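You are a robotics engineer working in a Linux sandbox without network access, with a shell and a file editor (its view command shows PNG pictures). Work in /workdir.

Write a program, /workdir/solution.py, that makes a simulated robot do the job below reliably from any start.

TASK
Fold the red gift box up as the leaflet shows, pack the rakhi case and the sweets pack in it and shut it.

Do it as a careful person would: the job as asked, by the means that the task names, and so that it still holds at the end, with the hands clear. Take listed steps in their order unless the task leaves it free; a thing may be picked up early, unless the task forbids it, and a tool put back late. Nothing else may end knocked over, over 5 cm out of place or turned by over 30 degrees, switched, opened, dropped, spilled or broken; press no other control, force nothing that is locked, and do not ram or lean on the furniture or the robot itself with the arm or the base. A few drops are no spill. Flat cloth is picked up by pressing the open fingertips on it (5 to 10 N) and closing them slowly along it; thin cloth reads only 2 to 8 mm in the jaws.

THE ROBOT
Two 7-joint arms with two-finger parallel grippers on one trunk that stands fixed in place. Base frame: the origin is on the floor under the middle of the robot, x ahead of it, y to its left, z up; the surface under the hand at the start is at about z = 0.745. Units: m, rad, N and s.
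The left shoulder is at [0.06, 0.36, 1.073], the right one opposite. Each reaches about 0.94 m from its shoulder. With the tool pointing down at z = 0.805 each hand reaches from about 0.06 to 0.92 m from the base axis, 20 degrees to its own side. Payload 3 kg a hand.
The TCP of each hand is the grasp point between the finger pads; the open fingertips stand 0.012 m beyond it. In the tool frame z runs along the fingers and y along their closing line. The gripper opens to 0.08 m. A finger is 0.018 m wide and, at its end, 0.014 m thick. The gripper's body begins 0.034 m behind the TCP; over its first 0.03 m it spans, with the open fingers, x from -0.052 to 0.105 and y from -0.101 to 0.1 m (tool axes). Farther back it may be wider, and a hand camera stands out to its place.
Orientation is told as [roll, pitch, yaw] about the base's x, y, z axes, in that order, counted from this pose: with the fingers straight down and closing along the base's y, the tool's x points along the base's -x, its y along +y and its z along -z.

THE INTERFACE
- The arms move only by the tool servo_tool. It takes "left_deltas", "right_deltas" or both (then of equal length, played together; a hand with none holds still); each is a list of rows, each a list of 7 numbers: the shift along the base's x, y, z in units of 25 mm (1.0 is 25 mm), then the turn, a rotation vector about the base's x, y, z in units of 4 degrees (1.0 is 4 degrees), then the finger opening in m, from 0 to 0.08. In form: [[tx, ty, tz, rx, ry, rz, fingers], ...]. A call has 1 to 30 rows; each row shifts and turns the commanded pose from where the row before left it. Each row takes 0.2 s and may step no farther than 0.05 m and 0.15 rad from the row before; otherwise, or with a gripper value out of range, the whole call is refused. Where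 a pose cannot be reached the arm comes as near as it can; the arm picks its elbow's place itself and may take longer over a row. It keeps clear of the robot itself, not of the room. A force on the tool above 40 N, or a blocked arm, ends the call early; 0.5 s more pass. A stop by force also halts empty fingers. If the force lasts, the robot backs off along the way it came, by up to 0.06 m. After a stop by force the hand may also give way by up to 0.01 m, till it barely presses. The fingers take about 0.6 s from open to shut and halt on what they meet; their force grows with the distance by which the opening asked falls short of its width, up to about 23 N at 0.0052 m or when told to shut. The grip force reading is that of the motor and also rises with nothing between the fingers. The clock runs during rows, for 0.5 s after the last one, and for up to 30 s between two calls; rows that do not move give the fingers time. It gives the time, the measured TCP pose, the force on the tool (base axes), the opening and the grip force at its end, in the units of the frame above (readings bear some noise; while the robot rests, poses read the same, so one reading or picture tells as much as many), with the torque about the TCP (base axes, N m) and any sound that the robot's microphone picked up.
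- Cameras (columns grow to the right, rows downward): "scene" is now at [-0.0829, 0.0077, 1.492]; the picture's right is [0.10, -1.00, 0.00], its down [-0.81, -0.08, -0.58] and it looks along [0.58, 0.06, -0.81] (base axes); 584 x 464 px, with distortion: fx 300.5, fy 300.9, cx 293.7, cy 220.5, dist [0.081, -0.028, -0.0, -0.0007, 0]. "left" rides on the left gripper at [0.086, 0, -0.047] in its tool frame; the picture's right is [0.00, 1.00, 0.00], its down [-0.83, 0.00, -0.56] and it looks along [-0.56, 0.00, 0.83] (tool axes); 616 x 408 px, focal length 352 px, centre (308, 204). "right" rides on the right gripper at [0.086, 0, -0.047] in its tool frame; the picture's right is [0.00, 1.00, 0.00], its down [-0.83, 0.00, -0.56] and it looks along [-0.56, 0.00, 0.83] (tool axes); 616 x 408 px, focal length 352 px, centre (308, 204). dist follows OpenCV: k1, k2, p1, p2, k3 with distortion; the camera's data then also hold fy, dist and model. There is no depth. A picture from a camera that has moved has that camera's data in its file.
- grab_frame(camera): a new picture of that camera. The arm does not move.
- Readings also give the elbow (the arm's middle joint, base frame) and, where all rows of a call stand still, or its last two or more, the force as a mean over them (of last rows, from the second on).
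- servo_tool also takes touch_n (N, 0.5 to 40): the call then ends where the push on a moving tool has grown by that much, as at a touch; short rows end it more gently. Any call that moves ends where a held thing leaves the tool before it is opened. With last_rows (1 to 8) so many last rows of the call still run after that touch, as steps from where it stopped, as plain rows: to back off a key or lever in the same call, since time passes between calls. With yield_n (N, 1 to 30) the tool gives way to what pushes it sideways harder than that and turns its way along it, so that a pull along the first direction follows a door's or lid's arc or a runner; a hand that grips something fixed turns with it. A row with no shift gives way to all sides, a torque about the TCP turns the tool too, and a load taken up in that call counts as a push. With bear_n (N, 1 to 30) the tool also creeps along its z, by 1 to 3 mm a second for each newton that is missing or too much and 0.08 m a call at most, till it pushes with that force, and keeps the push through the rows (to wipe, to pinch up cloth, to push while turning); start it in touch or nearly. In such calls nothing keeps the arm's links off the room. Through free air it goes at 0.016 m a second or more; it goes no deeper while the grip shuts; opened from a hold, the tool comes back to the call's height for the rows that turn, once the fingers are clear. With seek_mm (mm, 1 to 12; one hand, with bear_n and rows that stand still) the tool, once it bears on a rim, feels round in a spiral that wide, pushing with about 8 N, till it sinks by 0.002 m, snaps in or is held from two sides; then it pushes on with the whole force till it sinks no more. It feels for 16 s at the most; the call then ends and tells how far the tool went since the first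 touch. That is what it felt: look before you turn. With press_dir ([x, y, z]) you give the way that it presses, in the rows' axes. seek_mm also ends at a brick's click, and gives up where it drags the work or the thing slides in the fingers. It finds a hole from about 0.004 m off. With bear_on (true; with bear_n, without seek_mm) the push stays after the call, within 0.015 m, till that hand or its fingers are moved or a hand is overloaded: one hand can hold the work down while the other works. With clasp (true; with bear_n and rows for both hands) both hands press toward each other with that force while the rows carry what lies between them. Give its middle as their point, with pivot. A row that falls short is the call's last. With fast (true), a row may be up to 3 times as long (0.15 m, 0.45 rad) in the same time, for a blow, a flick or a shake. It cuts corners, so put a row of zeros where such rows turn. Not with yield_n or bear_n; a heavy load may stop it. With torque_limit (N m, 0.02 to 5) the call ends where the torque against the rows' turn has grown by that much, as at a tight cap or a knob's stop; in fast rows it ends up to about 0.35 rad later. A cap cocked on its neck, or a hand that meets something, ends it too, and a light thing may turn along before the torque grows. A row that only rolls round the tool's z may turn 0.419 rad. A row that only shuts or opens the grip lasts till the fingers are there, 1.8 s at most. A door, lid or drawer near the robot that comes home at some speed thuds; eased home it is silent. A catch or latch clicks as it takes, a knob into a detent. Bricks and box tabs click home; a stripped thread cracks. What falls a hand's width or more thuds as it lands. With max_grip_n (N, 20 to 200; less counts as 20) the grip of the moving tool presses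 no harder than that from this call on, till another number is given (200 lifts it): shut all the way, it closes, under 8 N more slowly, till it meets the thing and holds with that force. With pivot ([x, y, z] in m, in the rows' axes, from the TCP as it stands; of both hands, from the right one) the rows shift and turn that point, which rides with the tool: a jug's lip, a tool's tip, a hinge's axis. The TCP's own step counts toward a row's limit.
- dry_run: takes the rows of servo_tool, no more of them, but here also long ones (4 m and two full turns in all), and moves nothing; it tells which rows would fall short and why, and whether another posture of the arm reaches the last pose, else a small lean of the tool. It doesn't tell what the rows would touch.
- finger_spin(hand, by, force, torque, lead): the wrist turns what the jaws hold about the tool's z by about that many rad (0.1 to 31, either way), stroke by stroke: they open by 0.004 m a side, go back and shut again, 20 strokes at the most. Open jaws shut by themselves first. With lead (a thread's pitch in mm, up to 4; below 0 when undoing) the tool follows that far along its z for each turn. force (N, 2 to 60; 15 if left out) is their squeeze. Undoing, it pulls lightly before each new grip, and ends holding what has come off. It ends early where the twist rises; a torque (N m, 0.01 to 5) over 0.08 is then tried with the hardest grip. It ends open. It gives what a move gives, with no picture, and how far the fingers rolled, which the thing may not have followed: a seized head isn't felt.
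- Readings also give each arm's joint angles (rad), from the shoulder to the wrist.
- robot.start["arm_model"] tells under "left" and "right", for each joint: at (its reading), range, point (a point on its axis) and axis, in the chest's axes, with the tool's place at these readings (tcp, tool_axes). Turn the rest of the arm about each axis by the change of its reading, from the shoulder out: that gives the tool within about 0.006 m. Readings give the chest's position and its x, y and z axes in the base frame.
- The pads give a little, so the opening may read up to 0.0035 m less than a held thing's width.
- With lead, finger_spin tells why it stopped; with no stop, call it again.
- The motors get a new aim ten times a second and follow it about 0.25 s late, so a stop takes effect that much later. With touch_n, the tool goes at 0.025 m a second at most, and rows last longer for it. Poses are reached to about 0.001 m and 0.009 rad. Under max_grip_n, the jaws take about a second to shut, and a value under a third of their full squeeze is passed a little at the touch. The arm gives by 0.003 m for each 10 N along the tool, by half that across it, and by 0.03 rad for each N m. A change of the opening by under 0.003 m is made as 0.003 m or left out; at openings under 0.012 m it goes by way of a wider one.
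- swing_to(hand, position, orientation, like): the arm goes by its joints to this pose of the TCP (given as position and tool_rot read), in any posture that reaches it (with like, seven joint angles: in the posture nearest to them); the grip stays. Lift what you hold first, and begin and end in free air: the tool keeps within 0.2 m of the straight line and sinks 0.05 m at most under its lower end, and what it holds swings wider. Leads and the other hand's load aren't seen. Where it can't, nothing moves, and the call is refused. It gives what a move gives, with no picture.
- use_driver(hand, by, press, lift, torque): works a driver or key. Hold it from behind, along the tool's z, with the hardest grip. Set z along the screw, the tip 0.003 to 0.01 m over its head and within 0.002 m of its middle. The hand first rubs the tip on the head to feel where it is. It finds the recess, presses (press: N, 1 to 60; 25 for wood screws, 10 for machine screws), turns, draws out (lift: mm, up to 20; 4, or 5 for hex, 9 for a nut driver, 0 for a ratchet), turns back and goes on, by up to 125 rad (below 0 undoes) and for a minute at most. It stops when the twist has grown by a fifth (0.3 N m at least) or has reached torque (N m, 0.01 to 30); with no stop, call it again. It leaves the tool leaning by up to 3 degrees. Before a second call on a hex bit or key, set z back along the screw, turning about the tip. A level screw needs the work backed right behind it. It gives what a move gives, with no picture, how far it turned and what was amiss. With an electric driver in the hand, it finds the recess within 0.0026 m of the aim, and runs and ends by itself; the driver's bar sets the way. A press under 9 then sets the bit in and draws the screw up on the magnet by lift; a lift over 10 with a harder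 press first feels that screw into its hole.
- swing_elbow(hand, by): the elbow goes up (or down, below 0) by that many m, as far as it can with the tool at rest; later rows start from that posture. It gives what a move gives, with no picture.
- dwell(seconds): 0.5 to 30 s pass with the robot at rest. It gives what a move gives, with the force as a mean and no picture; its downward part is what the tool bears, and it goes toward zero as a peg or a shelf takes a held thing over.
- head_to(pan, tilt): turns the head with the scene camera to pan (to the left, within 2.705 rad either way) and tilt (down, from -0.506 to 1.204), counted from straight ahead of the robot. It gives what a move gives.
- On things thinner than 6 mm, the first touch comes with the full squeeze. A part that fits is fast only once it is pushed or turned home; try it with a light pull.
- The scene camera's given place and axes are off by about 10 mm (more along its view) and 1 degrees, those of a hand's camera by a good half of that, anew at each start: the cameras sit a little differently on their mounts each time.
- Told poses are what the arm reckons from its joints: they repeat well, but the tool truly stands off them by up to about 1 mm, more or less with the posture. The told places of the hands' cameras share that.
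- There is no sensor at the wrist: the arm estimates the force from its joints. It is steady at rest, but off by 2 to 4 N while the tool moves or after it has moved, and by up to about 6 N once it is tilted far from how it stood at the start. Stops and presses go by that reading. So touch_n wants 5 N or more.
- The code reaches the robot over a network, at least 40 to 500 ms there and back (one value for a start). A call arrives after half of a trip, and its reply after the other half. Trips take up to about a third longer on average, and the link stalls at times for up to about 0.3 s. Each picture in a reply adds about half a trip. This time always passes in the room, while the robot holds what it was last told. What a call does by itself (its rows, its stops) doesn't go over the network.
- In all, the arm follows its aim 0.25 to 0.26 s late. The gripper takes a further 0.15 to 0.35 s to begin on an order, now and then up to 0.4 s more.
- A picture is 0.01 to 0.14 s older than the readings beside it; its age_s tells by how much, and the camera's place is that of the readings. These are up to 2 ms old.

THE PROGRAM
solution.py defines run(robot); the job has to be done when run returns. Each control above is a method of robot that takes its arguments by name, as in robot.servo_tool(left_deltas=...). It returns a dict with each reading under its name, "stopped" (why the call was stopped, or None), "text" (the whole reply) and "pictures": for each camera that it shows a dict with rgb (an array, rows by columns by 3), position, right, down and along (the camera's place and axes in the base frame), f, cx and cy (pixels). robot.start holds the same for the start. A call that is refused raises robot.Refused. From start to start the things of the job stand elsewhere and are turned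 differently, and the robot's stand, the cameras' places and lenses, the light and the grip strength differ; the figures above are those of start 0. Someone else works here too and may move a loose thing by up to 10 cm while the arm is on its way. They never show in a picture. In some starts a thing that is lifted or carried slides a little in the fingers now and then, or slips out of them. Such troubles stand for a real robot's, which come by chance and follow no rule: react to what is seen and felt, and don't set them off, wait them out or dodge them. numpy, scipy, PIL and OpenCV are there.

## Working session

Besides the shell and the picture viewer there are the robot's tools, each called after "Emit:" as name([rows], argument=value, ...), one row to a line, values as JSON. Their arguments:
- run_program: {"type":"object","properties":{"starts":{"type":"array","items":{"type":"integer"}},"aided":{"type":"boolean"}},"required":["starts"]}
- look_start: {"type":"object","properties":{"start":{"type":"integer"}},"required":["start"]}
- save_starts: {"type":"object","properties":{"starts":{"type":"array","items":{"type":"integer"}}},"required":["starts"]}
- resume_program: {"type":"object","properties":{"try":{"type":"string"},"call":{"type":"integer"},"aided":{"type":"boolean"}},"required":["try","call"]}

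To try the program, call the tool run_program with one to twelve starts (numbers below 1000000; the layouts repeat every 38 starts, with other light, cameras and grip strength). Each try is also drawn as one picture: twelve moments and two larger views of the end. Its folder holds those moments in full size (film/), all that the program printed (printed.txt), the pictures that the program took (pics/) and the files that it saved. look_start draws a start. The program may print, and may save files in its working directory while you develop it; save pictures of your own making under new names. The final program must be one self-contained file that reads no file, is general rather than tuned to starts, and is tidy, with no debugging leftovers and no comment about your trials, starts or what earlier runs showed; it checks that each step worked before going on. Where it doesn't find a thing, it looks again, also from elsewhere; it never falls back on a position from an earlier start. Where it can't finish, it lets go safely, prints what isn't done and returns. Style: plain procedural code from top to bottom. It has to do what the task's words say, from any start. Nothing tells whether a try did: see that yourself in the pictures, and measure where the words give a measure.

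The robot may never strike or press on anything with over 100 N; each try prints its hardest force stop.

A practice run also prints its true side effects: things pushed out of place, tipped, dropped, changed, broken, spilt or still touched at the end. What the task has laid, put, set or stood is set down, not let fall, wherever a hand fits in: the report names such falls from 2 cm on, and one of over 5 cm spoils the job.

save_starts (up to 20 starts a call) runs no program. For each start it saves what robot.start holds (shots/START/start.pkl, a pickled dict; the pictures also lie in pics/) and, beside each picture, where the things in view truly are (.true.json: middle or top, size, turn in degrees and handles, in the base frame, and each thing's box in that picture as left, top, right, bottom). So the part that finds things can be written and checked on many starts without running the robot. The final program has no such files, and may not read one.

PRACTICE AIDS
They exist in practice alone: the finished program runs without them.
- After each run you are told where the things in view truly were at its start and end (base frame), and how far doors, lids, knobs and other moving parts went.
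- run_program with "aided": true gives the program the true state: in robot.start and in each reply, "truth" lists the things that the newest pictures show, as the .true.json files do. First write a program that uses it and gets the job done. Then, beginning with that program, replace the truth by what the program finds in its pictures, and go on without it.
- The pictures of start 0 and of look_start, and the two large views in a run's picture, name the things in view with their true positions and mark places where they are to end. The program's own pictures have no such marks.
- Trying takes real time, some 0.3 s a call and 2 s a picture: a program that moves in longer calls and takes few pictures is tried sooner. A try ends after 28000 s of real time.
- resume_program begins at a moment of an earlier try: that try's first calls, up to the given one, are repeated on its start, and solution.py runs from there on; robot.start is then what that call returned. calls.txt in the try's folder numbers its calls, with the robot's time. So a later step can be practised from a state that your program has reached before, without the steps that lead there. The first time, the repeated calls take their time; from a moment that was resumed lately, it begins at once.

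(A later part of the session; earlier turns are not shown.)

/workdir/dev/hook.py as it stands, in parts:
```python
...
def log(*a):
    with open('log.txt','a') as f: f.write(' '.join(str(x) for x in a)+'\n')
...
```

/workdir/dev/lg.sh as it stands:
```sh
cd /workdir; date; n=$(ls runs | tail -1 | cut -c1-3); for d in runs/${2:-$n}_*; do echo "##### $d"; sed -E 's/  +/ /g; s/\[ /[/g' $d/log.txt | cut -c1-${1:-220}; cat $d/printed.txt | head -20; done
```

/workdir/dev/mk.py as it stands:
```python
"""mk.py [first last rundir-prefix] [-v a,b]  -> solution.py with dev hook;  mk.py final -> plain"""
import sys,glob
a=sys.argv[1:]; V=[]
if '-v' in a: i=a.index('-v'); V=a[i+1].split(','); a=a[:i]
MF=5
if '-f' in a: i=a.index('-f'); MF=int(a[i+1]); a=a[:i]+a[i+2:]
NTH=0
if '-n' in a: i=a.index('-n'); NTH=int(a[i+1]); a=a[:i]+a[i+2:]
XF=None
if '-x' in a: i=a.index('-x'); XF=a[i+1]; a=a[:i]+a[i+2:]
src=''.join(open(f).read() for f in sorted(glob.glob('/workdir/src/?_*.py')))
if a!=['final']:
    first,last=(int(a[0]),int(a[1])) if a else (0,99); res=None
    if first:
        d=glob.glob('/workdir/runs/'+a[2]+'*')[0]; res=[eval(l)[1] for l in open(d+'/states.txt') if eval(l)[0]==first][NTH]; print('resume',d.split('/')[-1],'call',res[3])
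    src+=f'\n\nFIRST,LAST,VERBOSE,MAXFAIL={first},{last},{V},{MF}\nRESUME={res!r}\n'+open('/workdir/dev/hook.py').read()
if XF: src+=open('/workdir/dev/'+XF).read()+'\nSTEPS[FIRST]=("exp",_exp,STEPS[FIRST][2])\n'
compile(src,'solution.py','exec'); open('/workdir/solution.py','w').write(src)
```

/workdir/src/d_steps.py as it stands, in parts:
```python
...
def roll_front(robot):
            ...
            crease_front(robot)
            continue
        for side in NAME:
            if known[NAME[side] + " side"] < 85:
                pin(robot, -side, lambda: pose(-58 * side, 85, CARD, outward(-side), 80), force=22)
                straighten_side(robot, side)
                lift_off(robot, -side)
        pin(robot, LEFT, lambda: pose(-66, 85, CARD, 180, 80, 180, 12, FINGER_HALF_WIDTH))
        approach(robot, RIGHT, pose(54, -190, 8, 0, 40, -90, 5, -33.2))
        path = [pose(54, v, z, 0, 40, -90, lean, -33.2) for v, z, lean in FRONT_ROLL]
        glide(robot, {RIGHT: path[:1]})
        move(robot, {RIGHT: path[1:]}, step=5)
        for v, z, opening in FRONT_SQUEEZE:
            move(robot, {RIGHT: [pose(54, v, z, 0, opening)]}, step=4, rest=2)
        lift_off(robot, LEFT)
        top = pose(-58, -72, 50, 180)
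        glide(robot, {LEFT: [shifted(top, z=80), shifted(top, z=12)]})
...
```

Emit:
run_program(starts=[22], aided=true)

```text
start 22: the program ran to its end; ended at 27 s after 61 calls; force stops 0; side effects: none; picture: runs/072_start22/film.png
truly, at the start (base frame, m): red gift box middle [0.568, -0.075, 0.746], turned -62.0 degrees; rakhi case middle [0.61, 0.304, 0.754], turned -78.0 degrees; red gift box inside top [0.57, -0.074, 0.748], turned -62.0 degrees; sweets pack middle [0.645, -0.256, 0.754], turned 82.0 degrees; red gift box right front ear middle [0.527, -0.215, 0.746], turned to -0.0 degrees (shut 90.0, open 0.0); red gift box right side middle [0.617, -0.167, 0.746], turned to 0.0 degrees (shut 90.0, open 0.0); red gift box front wall middle [0.48, -0.121, 0.746], turned to -0.0 degrees (shut 90.0, open 0.0); red gift box wall top middle [0.457, -0.133, 0.746], turned to -0.0 degrees (shut 90.0, open 0.0); red gift box inner wall middle [0.435, -0.145, 0.746], turned to 0.0 degrees (shut 90.0, open 0.0); red gift box right back ear middle [0.704, -0.121, 0.746], turned to 0.0 degrees (shut 90.0, open 0.0); red gift box left back ear middle [0.607, 0.063, 0.746], turned to 0.0 degrees (shut 90.0, open 0.0); red gift box left lid wing middle [0.698, 0.1, 0.746], turned to 0.0 degrees (shut 90.0, open 0.0); red gift box back wall middle [0.656, -0.029, 0.746], turned to -0.0 degrees (shut 90.0, open 0.0); red gift box left side middle [0.52, 0.017, 0.746], turned to 0.0 degrees (shut 90.0, open 0.0); red gift box left front ear middle [0.43, -0.031, 0.746], turned to -0.0 degrees (shut 90.0, open 0.0); red gift box right lid wing middle [0.786, -0.067, 0.746], turned to 0.0 degrees (shut 90.0, open 0.0)
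truly, at the end (base frame, m): red gift box middle [0.568, -0.075, 0.746], turned -62.0 degrees; rakhi case middle [0.61, 0.304, 0.754], turned -78.0 degrees; red gift box inside top [0.57, -0.074, 0.748], turned -62.0 degrees; sweets pack middle [0.645, -0.256, 0.754], turned 82.0 degrees; red gift box right front ear middle [0.527, -0.215, 0.746], turned to -0.0 degrees (shut 90.0, open 0.0); red gift box inner wall middle [0.435, -0.145, 0.746], turned to 0.0 degrees (shut 90.0, open 0.0); red gift box wall top middle [0.457, -0.133, 0.746], turned to -0.0 degrees (shut 90.0, open 0.0); red gift box right side middle [0.617, -0.167, 0.746], turned to 0.0 degrees (shut 90.0, open 0.0); red gift box front wall middle [0.48, -0.121, 0.746], turned to -0.0 degrees (shut 90.0, open 0.0); red gift box left back ear middle [0.607, 0.063, 0.746], turned to 0.0 degrees (shut 90.0, open 0.0); red gift box right back ear middle [0.704, -0.121, 0.746], turned to 0.0 degrees (shut 90.0, open 0.0); red gift box left front ear middle [0.43, -0.031, 0.746], turned to -0.0 degrees (shut 90.0, open 0.0); red gift box left lid wing middle [0.698, 0.1, 0.746], turned to 0.0 degrees (shut 90.0, open 0.0); red gift box left side middle [0.52, 0.017, 0.746], turned to 0.0 degrees (shut 90.0, open 0.0); red gift box back wall middle [0.656, -0.029, 0.746], turned to -0.0 degrees (shut 90.0, open 0.0); orange t-shirt middle [0.821, 0.455, 0.777], its own corners (two of the hem, then the upper outer ends) [[0.742, 0.45, 0.746], [0.814, 0.458, 0.746], [0.87, 0.356, 0.746], [0.766, 0.532, 0.746]], the middle of its top edge [0.905, 0.432, 0.75], 20% lying open
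truly, parts that move: red gift box right front ear turns from 90 (shut) to 0 (open) degrees: -0 at the start, -0 to -0 on the way, -0 at the end; red gift box right side turns from 90 (shut) to 0 (open) degrees: 0 at the start, 0 to 0 on the way, 0 at the end; red gift box front wall turns from 90 (shut) to 0 (open) degrees: -0 at the start, -0 to -0 on the way, -0 at the end; red gift box wall top turns from 90 (shut) to 0 (open) degrees: -0 at the start, -0 to -0 on the way, -0 at the end; red gift box inner wall turns from 90 (shut) to 0 (open) degrees: 0 at the start, 0 to 0 on the way, 0 at the end; red gift box right back ear turns from 90 (shut) to 0 (open) degrees: 0 at the start, 0 to 0 on the way, 0 at the end; red gift box left back ear turns from 90 (shut) to 0 (open) degrees: 0 at the start, 0 to 0 on the way, 0 at the end; red gift box left lid wing turns from 90 (shut) to 0 (open) degrees: 0 at the start, 0 to 0 on the way, 0 at the end
```

```bash
cd /workdir && bash dev/lg.sh 200 | head -20
```

```text
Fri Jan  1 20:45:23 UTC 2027
##### runs/072_start22
== step 0 _exp t=0 call=0 
roll 8 8(6) 8(6) 2(6)
roll 12 14(5) 14(5) 14(5)
flap 8 44(7) 44(7) 38(7)
flap 14 56(7) 56(7) 56(7)
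END t=4 box(490,0,-90) err(-78.0,75.0,-28.0) LS=0 RS=0 LFE=-0 RFE=-0 LBE=0 RBE=0 FW=-0 WT=-0 IW=0 BW=-0 LW=0 RW=0 edge None
```

```bash
cd /workdir && sed -i 's/pose(54, /pose(60, /g' src/d_steps.py && grep -c 'pose(60, ' src/d_steps.py && python3 dev/mk.py -v fold,tip_box && cat > dev/s.sh <<'EOF'
# summary of last run (or $1): only trouble lines
cd /workdir; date; n=$(ls runs | tail -1 | cut -c1-3); for d in runs/${1:-$n}_*; do echo "## $d"; sed -E 's/  +/ /g; s/\[ /[/g' $d/log.txt | grep -E 'FAIL|STOP|NOTE|END|ok=0.[0-6]' | grep -v 'click, click' | grep -v 'as was as' | cut -c1-${2:-200}; done
EOF
```

```text
3
```

Emit:
run_program(starts=[3,10,16,22,7,13,31,36], aided=true)

```text
start 3: the program ran to its end; ended at 759 s after 407 calls; force stops 0; side effects: none; picture: runs/073_start3/film.png
truly, at the start (base frame, m): red gift box middle [0.686, 0.069, 0.746], turned 117.0 degrees; rakhi case middle [0.654, 0.327, 0.754], turned -16.0 degrees; red gift box inside top [0.684, 0.068, 0.748], turned 117.0 degrees; sweets pack middle [0.652, -0.281, 0.754], turned 94.0 degrees; red gift box right back ear middle [0.551, 0.117, 0.746], turned to 0.0 degrees (shut 90.0, open 0.0); red gift box left lid wing middle [0.554, -0.104, 0.746], turned to 0.0 degrees (shut 90.0, open 0.0); red gift box right side middle [0.639, 0.162, 0.746], turned to 0.0 degrees (shut 90.0, open 0.0); red gift box lid flap middle [0.434, -0.059, 0.746], turned to 0.0 degrees (shut 90.0, open 0.0); red gift box right lid wing middle [0.468, 0.064, 0.746], turned to 0.0 degrees (shut 90.0, open 0.0); red gift box lid middle [0.513, -0.018, 0.746], turned to 0.0 degrees (shut 90.0, open 0.0); red gift box left back ear middle [0.645, -0.068, 0.746], turned to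 0.0 degrees (shut 90.0, open 0.0); red gift box right front ear middle [0.729, 0.208, 0.746], turned to -0.0 degrees (shut 90.0, open 0.0); red gift box back wall middle [0.597, 0.024, 0.746], turned to -0.0 degrees (shut 90.0, open 0.0); red gift box front wall middle [0.774, 0.114, 0.746], turned to -0.0 degrees (shut 90.0, open 0.0); red gift box wall top middle [0.797, 0.126, 0.746], turned to -0.0 degrees (shut 90.0, open 0.0); red gift box left side middle [0.733, -0.024, 0.746], turned to 0.0 degrees (shut 90.0, open 0.0)
truly, at the end (base frame, m): red gift box middle [0.553, -0.009, 0.747], turned -97.0 degrees; rakhi case middle [0.518, 0.375, 0.754], turned 0.0 degrees; red gift box inside top [0.555, -0.009, 0.748], turned -97.0 degrees; sweets pack middle [0.517, -0.374, 0.754], turned 0.0 degrees; red gift box right side middle [0.543, -0.093, 0.769], turned to 81.2 degrees (shut 90.0, open 0.0); red gift box left side middle [0.564, 0.078, 0.769], turned to 76.2 degrees (shut 90.0, open 0.0); red gift box left front ear middle [0.485, 0.059, 0.775], turned to 85.7 degrees (shut 90.0, open 0.0); red gift box right front ear middle [0.474, -0.056, 0.773], turned to 90.6 degrees (shut 90.0, open 0.0); red gift box right back ear middle [0.619, -0.077, 0.773], turned to 88.0 degrees (shut 90.0, open 0.0); red gift box left back ear middle [0.634, 0.044, 0.774], turned to 87.5 degrees (shut 90.0, open 0.0); red gift box wall top middle [0.434, 0.006, 0.761], turned to 83.3 degrees (shut 90.0, open 0.0); red gift box inner wall middle [0.456, 0.003, 0.759], turned to 96.5 degrees (shut 90.0, open 0.0); red gift box right lid wing middle [0.736, -0.126, 0.747], turned to 1.2 degrees (shut 90.0, open 0.0); red gift box front wall middle [0.455, 0.003, 0.752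], turned to 13.5 degrees (shut 90.0, open 0.0); red gift box back wall middle [0.652, -0.02, 0.747], turned to -0.0 degrees (shut 90.0, open 0.0); orange t-shirt middle [0.821, 0.454, 0.777], its own corners (two of the hem, then the upper outer ends) [[0.742, 0.45, 0.746], [0.814, 0.458, 0.746], [0.87, 0.356, 0.746], [0.766, 0.531, 0.746]], the middle of its top edge [0.905, 0.432, 0.75], 20% lying open
truly, parts that move: red gift box right back ear turns from 90 (shut) to 0 (open) degrees: 0 at the start, -49 to 158.1 on the way, 88 at the end; red gift box left lid wing turns from 90 (shut) to 0 (open) degrees: 0 at the start, 0 to 1.6 on the way, 1.3 at the end; red gift box right side turns from 90 (shut) to 0 (open) degrees: 0 at the start, 0 to 151.8 on the way, 81.2 at the end; red gift box lid flap turns from 90 (shut) to 0 (open) degrees: 0 at the start, 0 to 0 on the way, 0 at the end; red gift box right lid wing turns from 90 (shut) to 0 (open) degrees: 0 at the start, 0 to 1.6 on the way, 1.2 at the end; red gift box lid turns from 90 (shut) to 0 (open) degrees: 0 at the start, -0.4 to 0.4 on the way, 0 at the end; red gift box left back ear turns from 90 (shut) to 0 (open) degrees: 0 at the start, -31.9 to 157.5 on the way, 87.5 at the end; red gift box right front ear turns from 90 (shut) to 0 (open) degrees: -0 at the start, -49.1 to 151.5 on the way, 90.6 at the end
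Trouble while rolling the front wall: stopped in row 3 (right hand): the held thing left the tool; the commanded pose is now the measured one.
Trouble while rolling the front wall: the box does not look as it should.
Trouble while rolling the front wall: the box has moved.
Trouble while rolling the front wall: the wall is not between the jaws.
Not done: rolling the front wall, creasing the lid, raising the back wall, folding the wings, folding the flap, packing the gifts, shutting the lid, end.

start 10: the program ran to its end; ended at 698 s after 384 calls; force stops 1, the hardest at 46 N; side effects: none; picture: runs/073_start10/film.png
truly, at the start (base frame, m): red gift box middle [0.578, -0.122, 0.746], turned -117.0 degrees; rakhi case middle [0.588, 0.156, 0.754], turned 135.0 degrees; red gift box inside top [0.58, -0.123, 0.748], turned -117.0 degrees; sweets pack middle [0.593, -0.324, 0.754], turned -61.0 degrees; red gift box right side middle [0.531, -0.215, 0.746], turned to 0.0 degrees (shut 90.0, open 0.0); red gift box right front ear middle [0.441, -0.169, 0.746], turned to -0.0 degrees (shut 90.0, open 0.0); red gift box right back ear middle [0.62, -0.259, 0.746], turned to 0.0 degrees (shut 90.0, open 0.0); red gift box front wall middle [0.49, -0.077, 0.746], turned to -0.0 degrees (shut 90.0, open 0.0); red gift box wall top middle [0.467, -0.066, 0.746], turned to -0.0 degrees (shut 90.0, open 0.0); orange t-shirt middle [0.771, 0.354, 0.777], its own corners (two of the hem, then the upper outer ends) [[0.692, 0.35, 0.746], [0.764, 0.358, 0.746], [0.82, 0.256, 0.746], [0.716, 0.431, 0.746]], the middle of its top edge [0.855, 0.332, 0.75], 20% lying open; red gift box inner wall middle [0.444, -0.054, 0.746], turned to 0.0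 degrees (shut 90.0, open 0.0); red gift box back wall middle [0.667, -0.167, 0.746], turned to -0.0 degrees (shut 90.0, open 0.0); red gift box left front ear middle [0.534, 0.017, 0.746], turned to -0.0 degrees (shut 90.0, open 0.0); red gift box left side middle [0.625, -0.029, 0.746], turned to 0.0 degrees (shut 90.0, open 0.0); red gift box right lid wing middle [0.711, -0.294, 0.746], turned to 0.0 degrees (shut 90.0, open 0.0); red gift box left back ear middle [0.713, -0.074, 0.746], turned to 0.0 degrees (shut 90.0, open 0.0)
truly, at the end (base frame, m): red gift box middle [0.498, -0.008, 0.747], turned -95.0 degrees; rakhi case middle [0.466, 0.375, 0.754], turned -180.0 degrees; red gift box inside top [0.499, -0.008, 0.748], turned -95.0 degrees; sweets pack middle [0.467, -0.375, 0.754], turned -180.0 degrees; red gift box right side middle [0.49, -0.09, 0.769], turned to 87.5 degrees (shut 90.0, open 0.0); red gift box left side middle [0.505, 0.073, 0.769], turned to 89.3 degrees (shut 90.0, open 0.0); red gift box right back ear middle [0.566, -0.071, 0.77], turned to 88.1 degrees (shut 90.0, open 0.0); red gift box left front ear middle [0.428, 0.052, 0.769], turned to 86.5 degrees (shut 90.0, open 0.0); red gift box right front ear middle [0.418, -0.055, 0.77], turned to 86.3 degrees (shut 90.0, open 0.0); red gift box left back ear middle [0.576, 0.042, 0.769], turned to 88.2 degrees (shut 90.0, open 0.0); orange t-shirt middle [0.771, 0.354, 0.777], its own corners (two of the hem, then the upper outer ends) [[0.692, 0.35, 0.746], [0.764, 0.358, 0.746], [0.82, 0.256, 0.746], [0.716, 0.431, 0.746]], the middle of its top edge [0.855, 0.332, 0.75], 20% lying open; red gift box right lid wing middle [0.685, -0.119, 0.747], turned to 1.3 degrees (shut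 90.0, open 0.0); red gift box inner wall middle [0.393, 0.001, 0.78], turned to 63.8 degrees (shut 90.0, open 0.0); red gift box wall top middle [0.377, 0.003, 0.762], turned to 58.6 degrees (shut 90.0, open 0.0); red gift box left lid wing middle [0.701, 0.068, 0.747], turned to 1.2 degrees (shut 90.0, open 0.0); red gift box front wall middle [0.4, 0.001, 0.753], turned to 15.6 degrees (shut 90.0, open 0.0)
truly, parts that move: red gift box right side turns from 90 (shut) to 0 (open) degrees: 0 at the start, 0 to 150.5 on the way, 87.5 at the end; red gift box right front ear turns from 90 (shut) to 0 (open) degrees: -0 at the start, -44.2 to 154.5 on the way, 86.3 at the end; red gift box right back ear turns from 90 (shut) to 0 (open) degrees: 0 at the start, -44.2 to 158.7 on the way, 88.1 at the end; red gift box front wall turns from 90 (shut) to 0 (open) degrees: -0 at the start, -0.1 to 90.5 on the way, 15.6 at the end; red gift box wall top turns from 90 (shut) to 0 (open) degrees: -0 at the start, -0 to 102.6 on the way, 58.6 at the end; red gift box inner wall turns from 90 (shut) to 0 (open) degrees: 0 at the start, -0.3 to 110.6 on the way, 63.8 at the end; red gift box back wall turns from 90 (shut) to 0 (open) degrees: -0 at the start, -1.3 to 5.6 on the way, -0 at the end; red gift box left front ear turns from 90 (shut) to 0 (open) degrees: -0 at the start, -41.4 to 155.1 on the way, 86.5 at the end
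Trouble while rolling the front wall: stopped in row 3 (right hand): the held thing left the tool; the commanded pose is now the measured one.
Trouble while rolling the front wall: the box does not look as it should.
Trouble while rolling the front wall: stopped in row 24 (right hand): the force on the tool passed its limit at 46 N (the readings are from after the stop); the commanded pose is now the measured one.
Trouble while rolling the front wall: the box has moved.
Not done: rolling the front wall, creasing the lid, raising the back wall, folding the wings, folding the flap, packing the gifts, shutting the lid, end.

start 16: the program ran to its end; ended at 1366 s after 579 calls; force stops 0; side effects: none; picture: runs/073_start16/film.png
truly, at the start (base frame, m): red gift box middle [0.588, 0.028, 0.746], turned 124.0 degrees; rakhi case middle [0.54, 0.318, 0.754], turned -112.0 degrees; red gift box inside top [0.586, 0.027, 0.748], turned 124.0 degrees; sweets pack middle [0.51, -0.196, 0.754], turned 36.0 degrees; red gift box left back ear middle [0.565, -0.114, 0.746], turned to 0.0 degrees (shut 90.0, open 0.0); red gift box left lid wing middle [0.479, -0.161, 0.746], turned to 0.0 degrees (shut 90.0, open 0.0); orange t-shirt middle [0.721, 0.454, 0.777], its own corners (two of the hem, then the upper outer ends) [[0.642, 0.45, 0.746], [0.714, 0.458, 0.746], [0.77, 0.356, 0.746], [0.666, 0.531, 0.746]], the middle of its top edge [0.805, 0.432, 0.75], 20% lying open; red gift box right front ear middle [0.613, 0.171, 0.746], turned to -0.0 degrees (shut 90.0, open 0.0); red gift box left side middle [0.647, -0.058, 0.746], turned to 0.0 degrees (shut 90.0, open 0.0); red gift box right side middle [0.529, 0.114, 0.746], turned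 to 0.0 degrees (shut 90.0, open 0.0); red gift box back wall middle [0.506, -0.029, 0.746], turned to -0.0 degrees (shut 90.0, open 0.0); red gift box lid middle [0.428, -0.082, 0.746], turned to 0.0 degrees (shut 90.0, open 0.0); red gift box left front ear middle [0.731, -0.001, 0.746], turned to -0.0 degrees (shut 90.0, open 0.0); red gift box wall top middle [0.691, 0.098, 0.746], turned to -0.0 degrees (shut 90.0, open 0.0); red gift box inner wall middle [0.712, 0.113, 0.746], turned to 0.0 degrees (shut 90.0, open 0.0); red gift box lid flap middle [0.354, -0.132, 0.746], turned to 0.0 degrees (shut 90.0, open 0.0)
truly, at the end (base frame, m): red gift box wall top middle [0.438, 0.135, 0.792], turned to 87.7 degrees (shut 90.0, open 0.0); red gift box lid flap middle [0.438, 0.126, 0.775], turned to 87.1 degrees (shut 90.0, open 0.0); red gift box front wall middle [0.438, 0.138, 0.769], turned to 89.3 degrees (shut 90.0, open 0.0); red gift box back wall middle [0.438, -0.017, 0.769], turned to 87.2 degrees (shut 90.0, open 0.0); red gift box inner wall middle [0.438, 0.131, 0.77], turned to 91.4 degrees (shut 90.0, open 0.0); red gift box lid middle [0.438, 0.054, 0.792], turned to 92.3 degrees (shut 90.0, open 0.0); red gift box left lid wing middle [0.513, 0.057, 0.775], turned to 95.2 degrees (shut 90.0, open 0.0); red gift box right lid wing middle [0.362, 0.057, 0.775], turned to 95.0 degrees (shut 90.0, open 0.0); red gift box left side middle [0.519, 0.061, 0.769], turned to 89.9 degrees (shut 90.0, open 0.0); red gift box right side middle [0.356, 0.061, 0.769], turned to 90.3 degrees (shut 90.0, open 0.0); orange t-shirt middle [0.721, 0.454, 0.777], its own corners (two of the hem, then the upper outer ends) [[0.642, 0.45, 0.746], [0.714, 0.458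, 0.746], [0.77, 0.356, 0.746], [0.666, 0.531, 0.746]], the middle of its top edge [0.805, 0.432, 0.75], 20% lying open
truly, parts that move: red gift box left back ear turns from 90 (shut) to 0 (open) degrees: 0 at the start, -36.2 to 154.9 on the way, 89.4 at the end; red gift box left lid wing turns from 90 (shut) to 0 (open) degrees: 0 at the start, 0 to 161.6 on the way, 95.2 at the end; red gift box right front ear turns from 90 (shut) to 0 (open) degrees: -0 at the start, -49.2 to 151.3 on the way, 89.6 at the end; red gift box left side turns from 90 (shut) to 0 (open) degrees: 0 at the start, 0 to 148.5 on the way, 89.9 at the end; red gift box right side turns from 90 (shut) to 0 (open) degrees: 0 at the start, 0 to 151.8 on the way, 90.3 at the end; red gift box back wall turns from 90 (shut) to 0 (open) degrees: -0 at the start, -1.6 to 90.6 on the way, 87.2 at the end; red gift box lid turns from 90 (shut) to 0 (open) degrees: 0 at the start, -1 to 92.3 on the way, 92.3 at the end; red gift box left front ear turns from 90 (shut) to 0 (open) degrees: -0 at the start, -36.2 to 148.2 on the way, 89.6 at the end
The box is folded, packed and shut.

start 22: the program ran to its end; ended at 1286 s after 576 calls; force stops 0; side effects: none; picture: runs/073_start22/film.png
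truly, at the start (base frame, m): red gift box middle [0.568, -0.075, 0.746], turned -62.0 degrees; rakhi case middle [0.61, 0.304, 0.754], turned -78.0 degrees; red gift box inside top [0.57, -0.074, 0.748], turned -62.0 degrees; sweets pack middle [0.645, -0.256, 0.754], turned 82.0 degrees; red gift box right front ear middle [0.527, -0.215, 0.746], turned to -0.0 degrees (shut 90.0, open 0.0); red gift box right side middle [0.617, -0.167, 0.746], turned to 0.0 degrees (shut 90.0, open 0.0); red gift box front wall middle [0.48, -0.121, 0.746], turned to -0.0 degrees (shut 90.0, open 0.0); red gift box wall top middle [0.457, -0.133, 0.746], turned to -0.0 degrees (shut 90.0, open 0.0); red gift box inner wall middle [0.435, -0.145, 0.746], turned to 0.0 degrees (shut 90.0, open 0.0); red gift box right back ear middle [0.704, -0.121, 0.746], turned to 0.0 degrees (shut 90.0, open 0.0); red gift box left back ear middle [0.607, 0.063, 0.746], turned to 0.0 degrees (shut 90.0, open 0.0); red gift box left lid wing middle [0.698, 0.1, 0.746], turned to 0.0 degrees (shut 90.0, open 0.0); red gift box back wall middle [0.656, -0.029, 0.746], turned to -0.0 degrees (shut 90.0, open 0.0); red gift box left side middle [0.52, 0.017, 0.746], turned to 0.0 degrees (shut 90.0, open 0.0); red gift box left front ear middle [0.43, -0.031, 0.746], turned to -0.0 degrees (shut 90.0, open 0.0); red gift box right lid wing middle [0.786, -0.067, 0.746], turned to 0.0 degrees (shut 90.0, open 0.0)
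truly, at the end (base frame, m): red gift box wall top middle [0.522, 0.132, 0.792], turned to 87.4 degrees (shut 90.0, open 0.0); red gift box lid flap middle [0.522, 0.124, 0.774], turned to 87.0 degrees (shut 90.0, open 0.0); red gift box back wall middle [0.522, -0.019, 0.769], turned to 87.2 degrees (shut 90.0, open 0.0); red gift box front wall middle [0.522, 0.136, 0.769], turned to 89.3 degrees (shut 90.0, open 0.0); red gift box inner wall middle [0.522, 0.128, 0.77], turned to 91.7 degrees (shut 90.0, open 0.0); red gift box lid middle [0.522, 0.052, 0.792], turned to 92.4 degrees (shut 90.0, open 0.0); red gift box right lid wing middle [0.447, 0.055, 0.775], turned to 95.4 degrees (shut 90.0, open 0.0); red gift box left lid wing middle [0.598, 0.055, 0.775], turned to 93.4 degrees (shut 90.0, open 0.0); red gift box left side middle [0.604, 0.059, 0.769], turned to 89.7 degrees (shut 90.0, open 0.0); red gift box right side middle [0.44, 0.059, 0.769], turned to 89.7 degrees (shut 90.0, open 0.0); orange t-shirt middle [0.821, 0.455, 0.777], its own corners (two of the hem, then the upper outer ends) [[0.742, 0.45, 0.746], [0.814, 0.458, 0.746], [0.87, 0.356, 0.746], [0.766, 0.532, 0.746]], the middle of its top edge [0.905, 0.432, 0.75], 20% lying open
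truly, parts that move: red gift box right front ear turns from 90 (shut) to 0 (open) degrees: -0 at the start, -34.1 to 150.2 on the way, 89.6 at the end; red gift box right side turns from 90 (shut) to 0 (open) degrees: 0 at the start, 0 to 148.1 on the way, 89.7 at the end; red gift box front wall turns from 90 (shut) to 0 (open) degrees: -0 at the start, -0 to 90.7 on the way, 89.3 at the end; red gift box wall top turns from 90 (shut) to 0 (open) degrees: -0 at the start, -0 to 98.6 on the way, 87.4 at the end; red gift box inner wall turns from 90 (shut) to 0 (open) degrees: 0 at the start, -0.3 to 107.8 on the way, 91.7 at the end; red gift box right back ear turns from 90 (shut) to 0 (open) degrees: 0 at the start, -34.1 to 157.9 on the way, 89.4 at the end; red gift box left back ear turns from 90 (shut) to 0 (open) degrees: 0 at the start, -34.8 to 157.4 on the way, 89.4 at the end; red gift box left lid wing turns from 90 (shut) to 0 (open) degrees: 0 at the start, 0 to 158.9 on the way, 93.4 at the end
The box is folded, packed and shut.

start 7: the program ran to its end; ended at 1787 s after 878 calls; force stops 1, the hardest at 46 N; side effects: sweets pack is still touched; picture: runs/073_start7/film.png
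truly, at the start (base frame, m): red gift box middle [0.523, 0.001, 0.746], turned -96.0 degrees; rakhi case middle [0.517, 0.264, 0.754], turned 63.0 degrees; red gift box inside top [0.524, 0.001, 0.748], turned -96.0 degrees; sweets pack middle [0.484, -0.212, 0.754], turned 134.0 degrees; red gift box right side middle [0.511, -0.102, 0.746], turned to 0.0 degrees (shut 90.0, open 0.0); red gift box right back ear middle [0.609, -0.113, 0.746], turned to 0.0 degrees (shut 90.0, open 0.0); red gift box right front ear middle [0.41, -0.091, 0.746], turned to -0.0 degrees (shut 90.0, open 0.0); red gift box right lid wing middle [0.707, -0.114, 0.746], turned to 0.0 degrees (shut 90.0, open 0.0); orange t-shirt middle [0.721, 0.455, 0.777], its own corners (two of the hem, then the upper outer ends) [[0.642, 0.45, 0.746], [0.714, 0.458, 0.746], [0.77, 0.356, 0.746], [0.666, 0.532, 0.746]], the middle of its top edge [0.805, 0.432, 0.75], 20% lying open; red gift box left side middle [0.534, 0.105, 0.746], turned to 0.0 degrees (shut 90.0, open 0.0); red gift box left back ear middle [0.632, 0.093, 0.746], turned to 0.0 degrees (shut 90.0, open 0.0); red gift box back wall middle [0.621, -0.01, 0.746], turned to -0.0 degrees (shut 90.0, open 0.0); red gift box front wall middle [0.424, 0.012, 0.746], turned to -0.0 degrees (shut 90.0, open 0.0); red gift box left front ear middle [0.433, 0.116, 0.746], turned to -0.0 degrees (shut 90.0, open 0.0); red gift box wall top middle [0.398, 0.015, 0.746], turned to -0.0 degrees (shut 90.0, open 0.0); red gift box inner wall middle [0.373, 0.018, 0.746], turned to 0.0 degrees (shut 90.0, open 0.0)
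truly, at the end (base frame, m): red gift box middle [0.392, -0.003, 0.746], turned -90.0 degrees; rakhi case middle [0.374, -0.003, 0.757], turned 89.0 degrees; red gift box inside top [0.394, -0.003, 0.748], turned -90.0 degrees; sweets pack middle [0.435, -0.005, 0.769], turned 90.0 degrees; red gift box back wall middle [0.487, -0.003, 0.76], turned to 37.4 degrees (shut 90.0, open 0.0); red gift box right back ear middle [0.467, -0.059, 0.769], turned to 86.8 degrees (shut 90.0, open 0.0); red gift box left back ear middle [0.468, 0.054, 0.769], turned to 85.8 degrees (shut 90.0, open 0.0); red gift box right side middle [0.392, -0.085, 0.769], turned to 89.2 degrees (shut 90.0, open 0.0); red gift box left side middle [0.393, 0.079, 0.769], turned to 88.8 degrees (shut 90.0, open 0.0); red gift box inner wall middle [0.323, -0.003, 0.771], turned to 100.2 degrees (shut 90.0, open 0.0); red gift box wall top middle [0.319, -0.003, 0.792], turned to 78.7 degrees (shut 90.0, open 0.0); red gift box front wall middle [0.316, -0.003, 0.769], turned to 89.5 degrees (shut 90.0, open 0.0); red gift box lid middle [0.562, -0.003, 0.817], turned to -0.5 degrees (shut 90.0, open 0.0); red gift box right lid wing middle [0.554, -0.079, 0.832], turned to 94.0 degrees (shut 90.0, open 0.0); red gift box left lid wing middle [0.554, 0.072, 0.832], turned to 95.4 degrees (shut 90.0, open 0.0); red gift box lid flap middle [0.617, -0.003, 0.878], turned to 61.0 degrees (shut 90.0, open 0.0)
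truly, parts that move: red gift box right side turns from 90 (shut) to 0 (open) degrees: 0 at the start, 0 to 148.7 on the way, 89.2 at the end; red gift box right back ear turns from 90 (shut) to 0 (open) degrees: 0 at the start, -36.9 to 154.8 on the way, 86.8 at the end; red gift box right front ear turns from 90 (shut) to 0 (open) degrees: -0 at the start, -36.9 to 152 on the way, 89.6 at the end; red gift box right lid wing turns from 90 (shut) to 0 (open) degrees: 0 at the start, 0 to 158.9 on the way, 94 at the end; red gift box left side turns from 90 (shut) to 0 (open) degrees: 0 at the start, 0 to 146.5 on the way, 88.8 at the end; red gift box left back ear turns from 90 (shut) to 0 (open) degrees: 0 at the start, -27.9 to 153.7 on the way, 85.8 at the end; red gift box back wall turns from 90 (shut) to 0 (open) degrees: -0 at the start, -1.3 to 87.2 on the way, 37.4 at the end; red gift box front wall turns from 90 (shut) to 0 (open) degrees: -0 at the start, -0.1 to 90.6 on the way, 89.5 at the end
Trouble while finding the blank: the blank or the table's edge cannot be found.
Trouble while finding the blank: the blank or the table's edge cannot be found.
Trouble while finding the blank: the blank or the table's edge cannot be found.
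Trouble while rolling the front wall: stopped in row 3 (right hand): the held thing left the tool; the commanded pose is now the measured one.
Trouble while packing the gifts: stopped in row 18 (right hand): the force on the tool passed its limit at 46 N (the readings are from after the stop); the commanded pose is now the measured one.

start 13: the program ran to its end; ended at 625 s after 333 calls; force stops 1, the hardest at 40 N; side effects: post box inner is still touched; picture: runs/073_start13/film.png
truly, at the start (base frame, m): red gift box middle [0.454, 0.104, 0.746], turned -123.0 degrees; rakhi case middle [0.498, 0.309, 0.754], turned -154.0 degrees; red gift box inside top [0.455, 0.103, 0.748], turned -123.0 degrees; sweets pack middle [0.445, -0.211, 0.754], turned 101.0 degrees; red gift box right lid wing middle [0.567, -0.082, 0.746], turned to 0.0 degrees (shut 90.0, open 0.0); orange t-shirt middle [0.671, 0.455, 0.777], its own corners (two of the hem, then the upper outer ends) [[0.592, 0.45, 0.746], [0.664, 0.458, 0.746], [0.72, 0.356, 0.746], [0.616, 0.532, 0.746]], the middle of its top edge [0.755, 0.432, 0.75], 20% lying open; red gift box right back ear middle [0.48, -0.037, 0.746], turned to 0.0 degrees (shut 90.0, open 0.0); red gift box lid middle [0.616, -0.002, 0.746], turned to 0.0 degrees (shut 90.0, open 0.0); red gift box lid flap middle [0.691, -0.05, 0.746], turned to 0.0 degrees (shut 90.0, open 0.0); red gift box back wall middle [0.537, 0.049, 0.746], turned to -0.0 degrees (shut 90.0, open 0.0); red gift box left front ear middle [0.425, 0.246, 0.746], turned to -0.0 degrees (shut 90.0, open 0.0); red gift box left side middle [0.51, 0.191, 0.746], turned to 0.0 degrees (shut 90.0, open 0.0); red gift box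 right side middle [0.397, 0.016, 0.746], turned to 0.0 degrees (shut 90.0, open 0.0); red gift box left lid wing middle [0.669, 0.076, 0.746], turned to 0.0 degrees (shut 90.0, open 0.0); red gift box left back ear middle [0.593, 0.137, 0.746], turned to 0.0 degrees (shut 90.0, open 0.0); red gift box front wall middle [0.37, 0.158, 0.746], turned to -0.0 degrees (shut 90.0, open 0.0)
truly, at the end (base frame, m): red gift box middle [0.474, -0.036, 0.747], turned -88.0 degrees; rakhi case middle [0.438, 0.375, 0.754], turned -180.0 degrees; red gift box inside top [0.476, -0.036, 0.748], turned -88.0 degrees; sweets pack middle [0.439, -0.374, 0.754], turned 0.0 degrees; red gift box right front ear middle [0.401, -0.093, 0.77], turned to 85.7 degrees (shut 90.0, open 0.0); red gift box inner wall middle [0.39, -0.04, 0.79], turned to 62.9 degrees (shut 90.0, open 0.0); red gift box wall top middle [0.367, -0.041, 0.782], turned to 58.4 degrees (shut 90.0, open 0.0); red gift box front wall middle [0.382, -0.04, 0.763], turned to 46.0 degrees (shut 90.0, open 0.0); red gift box right side middle [0.477, -0.118, 0.769], turned to 88.9 degrees (shut 90.0, open 0.0); red gift box left front ear middle [0.396, 0.014, 0.77], turned to 85.5 degrees (shut 90.0, open 0.0); red gift box left side middle [0.47, 0.046, 0.769], turned to 88.6 degrees (shut 90.0, open 0.0); red gift box right back ear middle [0.551, -0.09, 0.769], turned to 87.4 degrees (shut 90.0, open 0.0); red gift box left back ear middle [0.546, 0.023, 0.77], turned to 86.2 degrees (shut 90.0, open 0.0); red gift box back wall middle [0.573, -0.032, 0.747], turned to -0.0 degrees (shut 90.0, open 0.0); red gift box lid middle [0.667, -0.028, 0.746], turned to 0.0 degrees (shut 90.0, open 0.0); red gift box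 right lid wing middle [0.674, -0.122, 0.747], turned to 1.2 degrees (shut 90.0, open 0.0)
truly, parts that move: red gift box right lid wing turns from 90 (shut) to 0 (open) degrees: 0 at the start, 0 to 1.6 on the way, 1.2 at the end; red gift box right back ear turns from 90 (shut) to 0 (open) degrees: 0 at the start, -40.3 to 155.4 on the way, 87.4 at the end; red gift box lid turns from 90 (shut) to 0 (open) degrees: 0 at the start, -0.4 to 1.7 on the way, 0 at the end; red gift box lid flap turns from 90 (shut) to 0 (open) degrees: 0 at the start, 0 to 0 on the way, 0 at the end; red gift box back wall turns from 90 (shut) to 0 (open) degrees: -0 at the start, -1.3 to 5.6 on the way, -0 at the end; red gift box left front ear turns from 90 (shut) to 0 (open) degrees: -0 at the start, -36.8 to 148.1 on the way, 85.5 at the end; red gift box left side turns from 90 (shut) to 0 (open) degrees: 0 at the start, 0 to 148.6 on the way, 88.6 at the end; red gift box right side turns from 90 (shut) to 0 (open) degrees: 0 at the start, 0 to 149.5 on the way, 88.9 at the end
Trouble while raising the sides: stopped in row 4 (right hand): the force on the tool passed its limit at 40 N (the readings are from after the stop); the commanded pose is now the measured one.
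Trouble while rolling the front wall: stopped in row 3 (right hand): the held thing left the tool; the commanded pose is now the measured one.
Trouble while creasing the lid: a finger came down on the wall.
Trouble while creasing the lid: a finger came down on the wall.
Trouble while creasing the lid: a finger came down on the wall.

start 31: the program ran to its end; ended at 1267 s after 571 calls; force stops 0; side effects: none; picture: runs/073_start31/film.png
truly, at the start (base frame, m): red gift box middle [0.573, 0.021, 0.746], turned -102.0 degrees; rakhi case middle [0.531, 0.25, 0.754], turned 91.0 degrees; red gift box inside top [0.575, 0.02, 0.748], turned -102.0 degrees; sweets pack middle [0.537, -0.184, 0.754], turned 26.0 degrees; red gift box right side middle [0.552, -0.081, 0.746], turned to 0.0 degrees (shut 90.0, open 0.0); red gift box left front ear middle [0.495, 0.143, 0.746], turned to -0.0 degrees (shut 90.0, open 0.0); red gift box right back ear middle [0.649, -0.101, 0.746], turned to 0.0 degrees (shut 90.0, open 0.0); red gift box right front ear middle [0.453, -0.06, 0.746], turned to -0.0 degrees (shut 90.0, open 0.0); red gift box left side middle [0.594, 0.123, 0.746], turned to 0.0 degrees (shut 90.0, open 0.0); red gift box right lid wing middle [0.746, -0.111, 0.746], turned to 0.0 degrees (shut 90.0, open 0.0); red gift box left back ear middle [0.691, 0.103, 0.746], turned to 0.0 degrees (shut 90.0, open 0.0); red gift box front wall middle [0.476, 0.041, 0.746], turned to -0.0 degrees (shut 90.0, open 0.0); red gift box wall top middle [0.451, 0.046, 0.746], turned to -0.0 degrees (shut 90.0, open 0.0); red gift box inner wall middle [0.426, 0.051, 0.746], turned to 0.0 degrees (shut 90.0, open 0.0); red gift box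 back wall middle [0.671, 0.001, 0.746], turned to -0.0 degrees (shut 90.0, open 0.0); orange t-shirt middle [0.771, 0.455, 0.777], its own corners (two of the hem, then the upper outer ends) [[0.692, 0.45, 0.746], [0.764, 0.458, 0.746], [0.82, 0.356, 0.746], [0.716, 0.532, 0.746]], the middle of its top edge [0.855, 0.432, 0.75], 20% lying open
truly, at the end (base frame, m): red gift box wall top middle [0.471, 0.135, 0.792], turned to 87.5 degrees (shut 90.0, open 0.0); red gift box lid flap middle [0.471, 0.127, 0.774], turned to 87.0 degrees (shut 90.0, open 0.0); red gift box front wall middle [0.471, 0.138, 0.769], turned to 89.3 degrees (shut 90.0, open 0.0); red gift box back wall middle [0.472, -0.016, 0.769], turned to 87.2 degrees (shut 90.0, open 0.0); red gift box inner wall middle [0.471, 0.131, 0.77], turned to 91.6 degrees (shut 90.0, open 0.0); red gift box lid middle [0.471, 0.054, 0.792], turned to 92.5 degrees (shut 90.0, open 0.0); red gift box right lid wing middle [0.396, 0.057, 0.775], turned to 95.5 degrees (shut 90.0, open 0.0); red gift box left lid wing middle [0.547, 0.058, 0.775], turned to 94.3 degrees (shut 90.0, open 0.0); red gift box right side middle [0.39, 0.061, 0.769], turned to 89.8 degrees (shut 90.0, open 0.0); red gift box left side middle [0.553, 0.062, 0.769], turned to 89.9 degrees (shut 90.0, open 0.0)
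truly, parts that move: red gift box right side turns from 90 (shut) to 0 (open) degrees: 0 at the start, 0 to 149.8 on the way, 89.8 at the end; red gift box left front ear turns from 90 (shut) to 0 (open) degrees: -0 at the start, -39 to 150.5 on the way, 89.6 at the end; red gift box right back ear turns from 90 (shut) to 0 (open) degrees: 0 at the start, -41.3 to 157.3 on the way, 89.4 at the end; red gift box right front ear turns from 90 (shut) to 0 (open) degrees: -0 at the start, -41.4 to 150.6 on the way, 89.6 at the end; red gift box left side turns from 90 (shut) to 0 (open) degrees: 0 at the start, 0 to 149.2 on the way, 89.9 at the end; red gift box right lid wing turns from 90 (shut) to 0 (open) degrees: 0 at the start, 0 to 162.4 on the way, 95.5 at the end; red gift box left back ear turns from 90 (shut) to 0 (open) degrees: 0 at the start, -39 to 154.1 on the way, 89.4 at the end; red gift box front wall turns from 90 (shut) to 0 (open) degrees: -0 at the start, -0 to 90.6 on the way, 89.3 at the end
The box is folded, packed and shut.

start 36: the program ran to its end; ended at 821 s after 407 calls; force stops 0; side effects: none; picture: runs/073_start36/film.png
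truly, at the start (base frame, m): red gift box middle [0.576, 0.01, 0.746], turned -118.0 degrees; rakhi case middle [0.551, 0.295, 0.754], turned -1.0 degrees; red gift box inside top [0.578, 0.009, 0.748], turned -118.0 degrees; sweets pack middle [0.579, -0.226, 0.754], turned -136.0 degrees; red gift box right back ear middle [0.614, -0.128, 0.746], turned to 0.0 degrees (shut 90.0, open 0.0); red gift box right side middle [0.527, -0.082, 0.746], turned to 0.0 degrees (shut 90.0, open 0.0); red gift box left front ear middle [0.536, 0.15, 0.746], turned to -0.0 degrees (shut 90.0, open 0.0); red gift box right lid wing middle [0.705, -0.166, 0.746], turned to 0.0 degrees (shut 90.0, open 0.0); red gift box right front ear middle [0.437, -0.034, 0.746], turned to -0.0 degrees (shut 90.0, open 0.0); red gift box back wall middle [0.664, -0.037, 0.746], turned to -0.0 degrees (shut 90.0, open 0.0); red gift box left side middle [0.626, 0.102, 0.746], turned to 0.0 degrees (shut 90.0, open 0.0); red gift box lid middle [0.747, -0.082, 0.746], turned to 0.0 degrees (shut 90.0, open 0.0); red gift box inner wall middle [0.444, 0.081, 0.746], turned to 0.0 degrees (shut 90.0, open 0.0); red gift box wall top middle [0.466, 0.069, 0.746], turned to -0.0 degrees (shut 90.0, open 0.0); red gift box front wall middle [0.489, 0.057, 0.746], turned to -0.0 degrees (shut 90.0, open 0.0); orange t-shirt middle [0.771, 0.504, 0.777], its own corners (two of the hem, then the upper outer ends) [[0.692, 0.5, 0.746], [0.764, 0.508, 0.746], [0.82, 0.406, 0.746], [0.716, 0.581, 0.746]], the middle of its top edge [0.855, 0.482, 0.75], 20% lying open
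truly, at the end (base frame, m): red gift box middle [0.501, -0.003, 0.747], turned -92.0 degrees; rakhi case middle [0.468, 0.374, 0.754], turned 0.0 degrees; red gift box inside top [0.503, -0.003, 0.748], turned -92.0 degrees; sweets pack middle [0.469, -0.375, 0.754], turned -180.0 degrees; red gift box left side middle [0.505, 0.082, 0.769], turned to 80.5 degrees (shut 90.0, open 0.0); red gift box right side middle [0.498, -0.088, 0.769], turned to 80.9 degrees (shut 90.0, open 0.0); red gift box left front ear middle [0.429, 0.057, 0.773], turned to 88.1 degrees (shut 90.0, open 0.0); red gift box right back ear middle [0.573, -0.066, 0.773], turned to 86.7 degrees (shut 90.0, open 0.0); red gift box left back ear middle [0.578, 0.054, 0.773], turned to 86.5 degrees (shut 90.0, open 0.0); red gift box right front ear middle [0.425, -0.057, 0.773], turned to 89.2 degrees (shut 90.0, open 0.0); red gift box right lid wing middle [0.693, -0.105, 0.747], turned to 1.2 degrees (shut 90.0, open 0.0); red gift box left lid wing middle [0.701, 0.083, 0.747], turned to 1.2 degrees (shut 90.0, open 0.0); red gift box inner wall middle [0.406, 0.001, 0.757], turned to 78.6 degrees (shut 90.0, open 0.0); red gift box wall top middle [0.383, 0.002, 0.761], turned to 103.0 degrees (shut 90.0, open 0.0); red gift box front wall middle [0.403, 0.001, 0.752], turned to 14.1 degrees (shut 90.0, open 0.0); orange t-shirt middle [0.771, 0.504, 0.777], its own corners (two of the hem, then the upper outer ends) [[0.692, 0.5, 0.746], [0.764, 0.508, 0.746], [0.82, 0.406, 0.746], [0.716, 0.581, 0.746]], the middle of its top edge [0.855, 0.482, 0.75], 20% lying open
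truly, parts that move: red gift box right back ear turns from 90 (shut) to 0 (open) degrees: 0 at the start, -41.8 to 156 on the way, 86.7 at the end; red gift box right side turns from 90 (shut) to 0 (open) degrees: 0 at the start, 0 to 149.9 on the way, 80.9 at the end; red gift box left front ear turns from 90 (shut) to 0 (open) degrees: -0 at the start, -34.9 to 153.2 on the way, 88.1 at the end; red gift box right lid wing turns from 90 (shut) to 0 (open) degrees: 0 at the start, 0 to 1.6 on the way, 1.2 at the end; red gift box right front ear turns from 90 (shut) to 0 (open) degrees: -0 at the start, -41.8 to 150.3 on the way, 89.2 at the end; red gift box back wall turns from 90 (shut) to 0 (open) degrees: -0 at the start, -1.4 to 5.5 on the way, -0 at the end; red gift box left side turns from 90 (shut) to 0 (open) degrees: 0 at the start, 0 to 148.2 on the way, 80.5 at the end; red gift box lid turns from 90 (shut) to 0 (open) degrees: 0 at the start, -0.5 to 1.4 on the way, 0 at the end
Trouble while rolling the front wall: stopped in row 3 (right hand): the held thing left the tool; the commanded pose is now the measured one.
Trouble while rolling the front wall: the box has moved.
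Trouble while rolling the front wall: the box has moved.
Trouble while rolling the front wall: the box has moved.
Not done: rolling the front wall, creasing the lid, raising the back wall, folding the wings, folding the flap, packing the gifts, shutting the lid, end.
```

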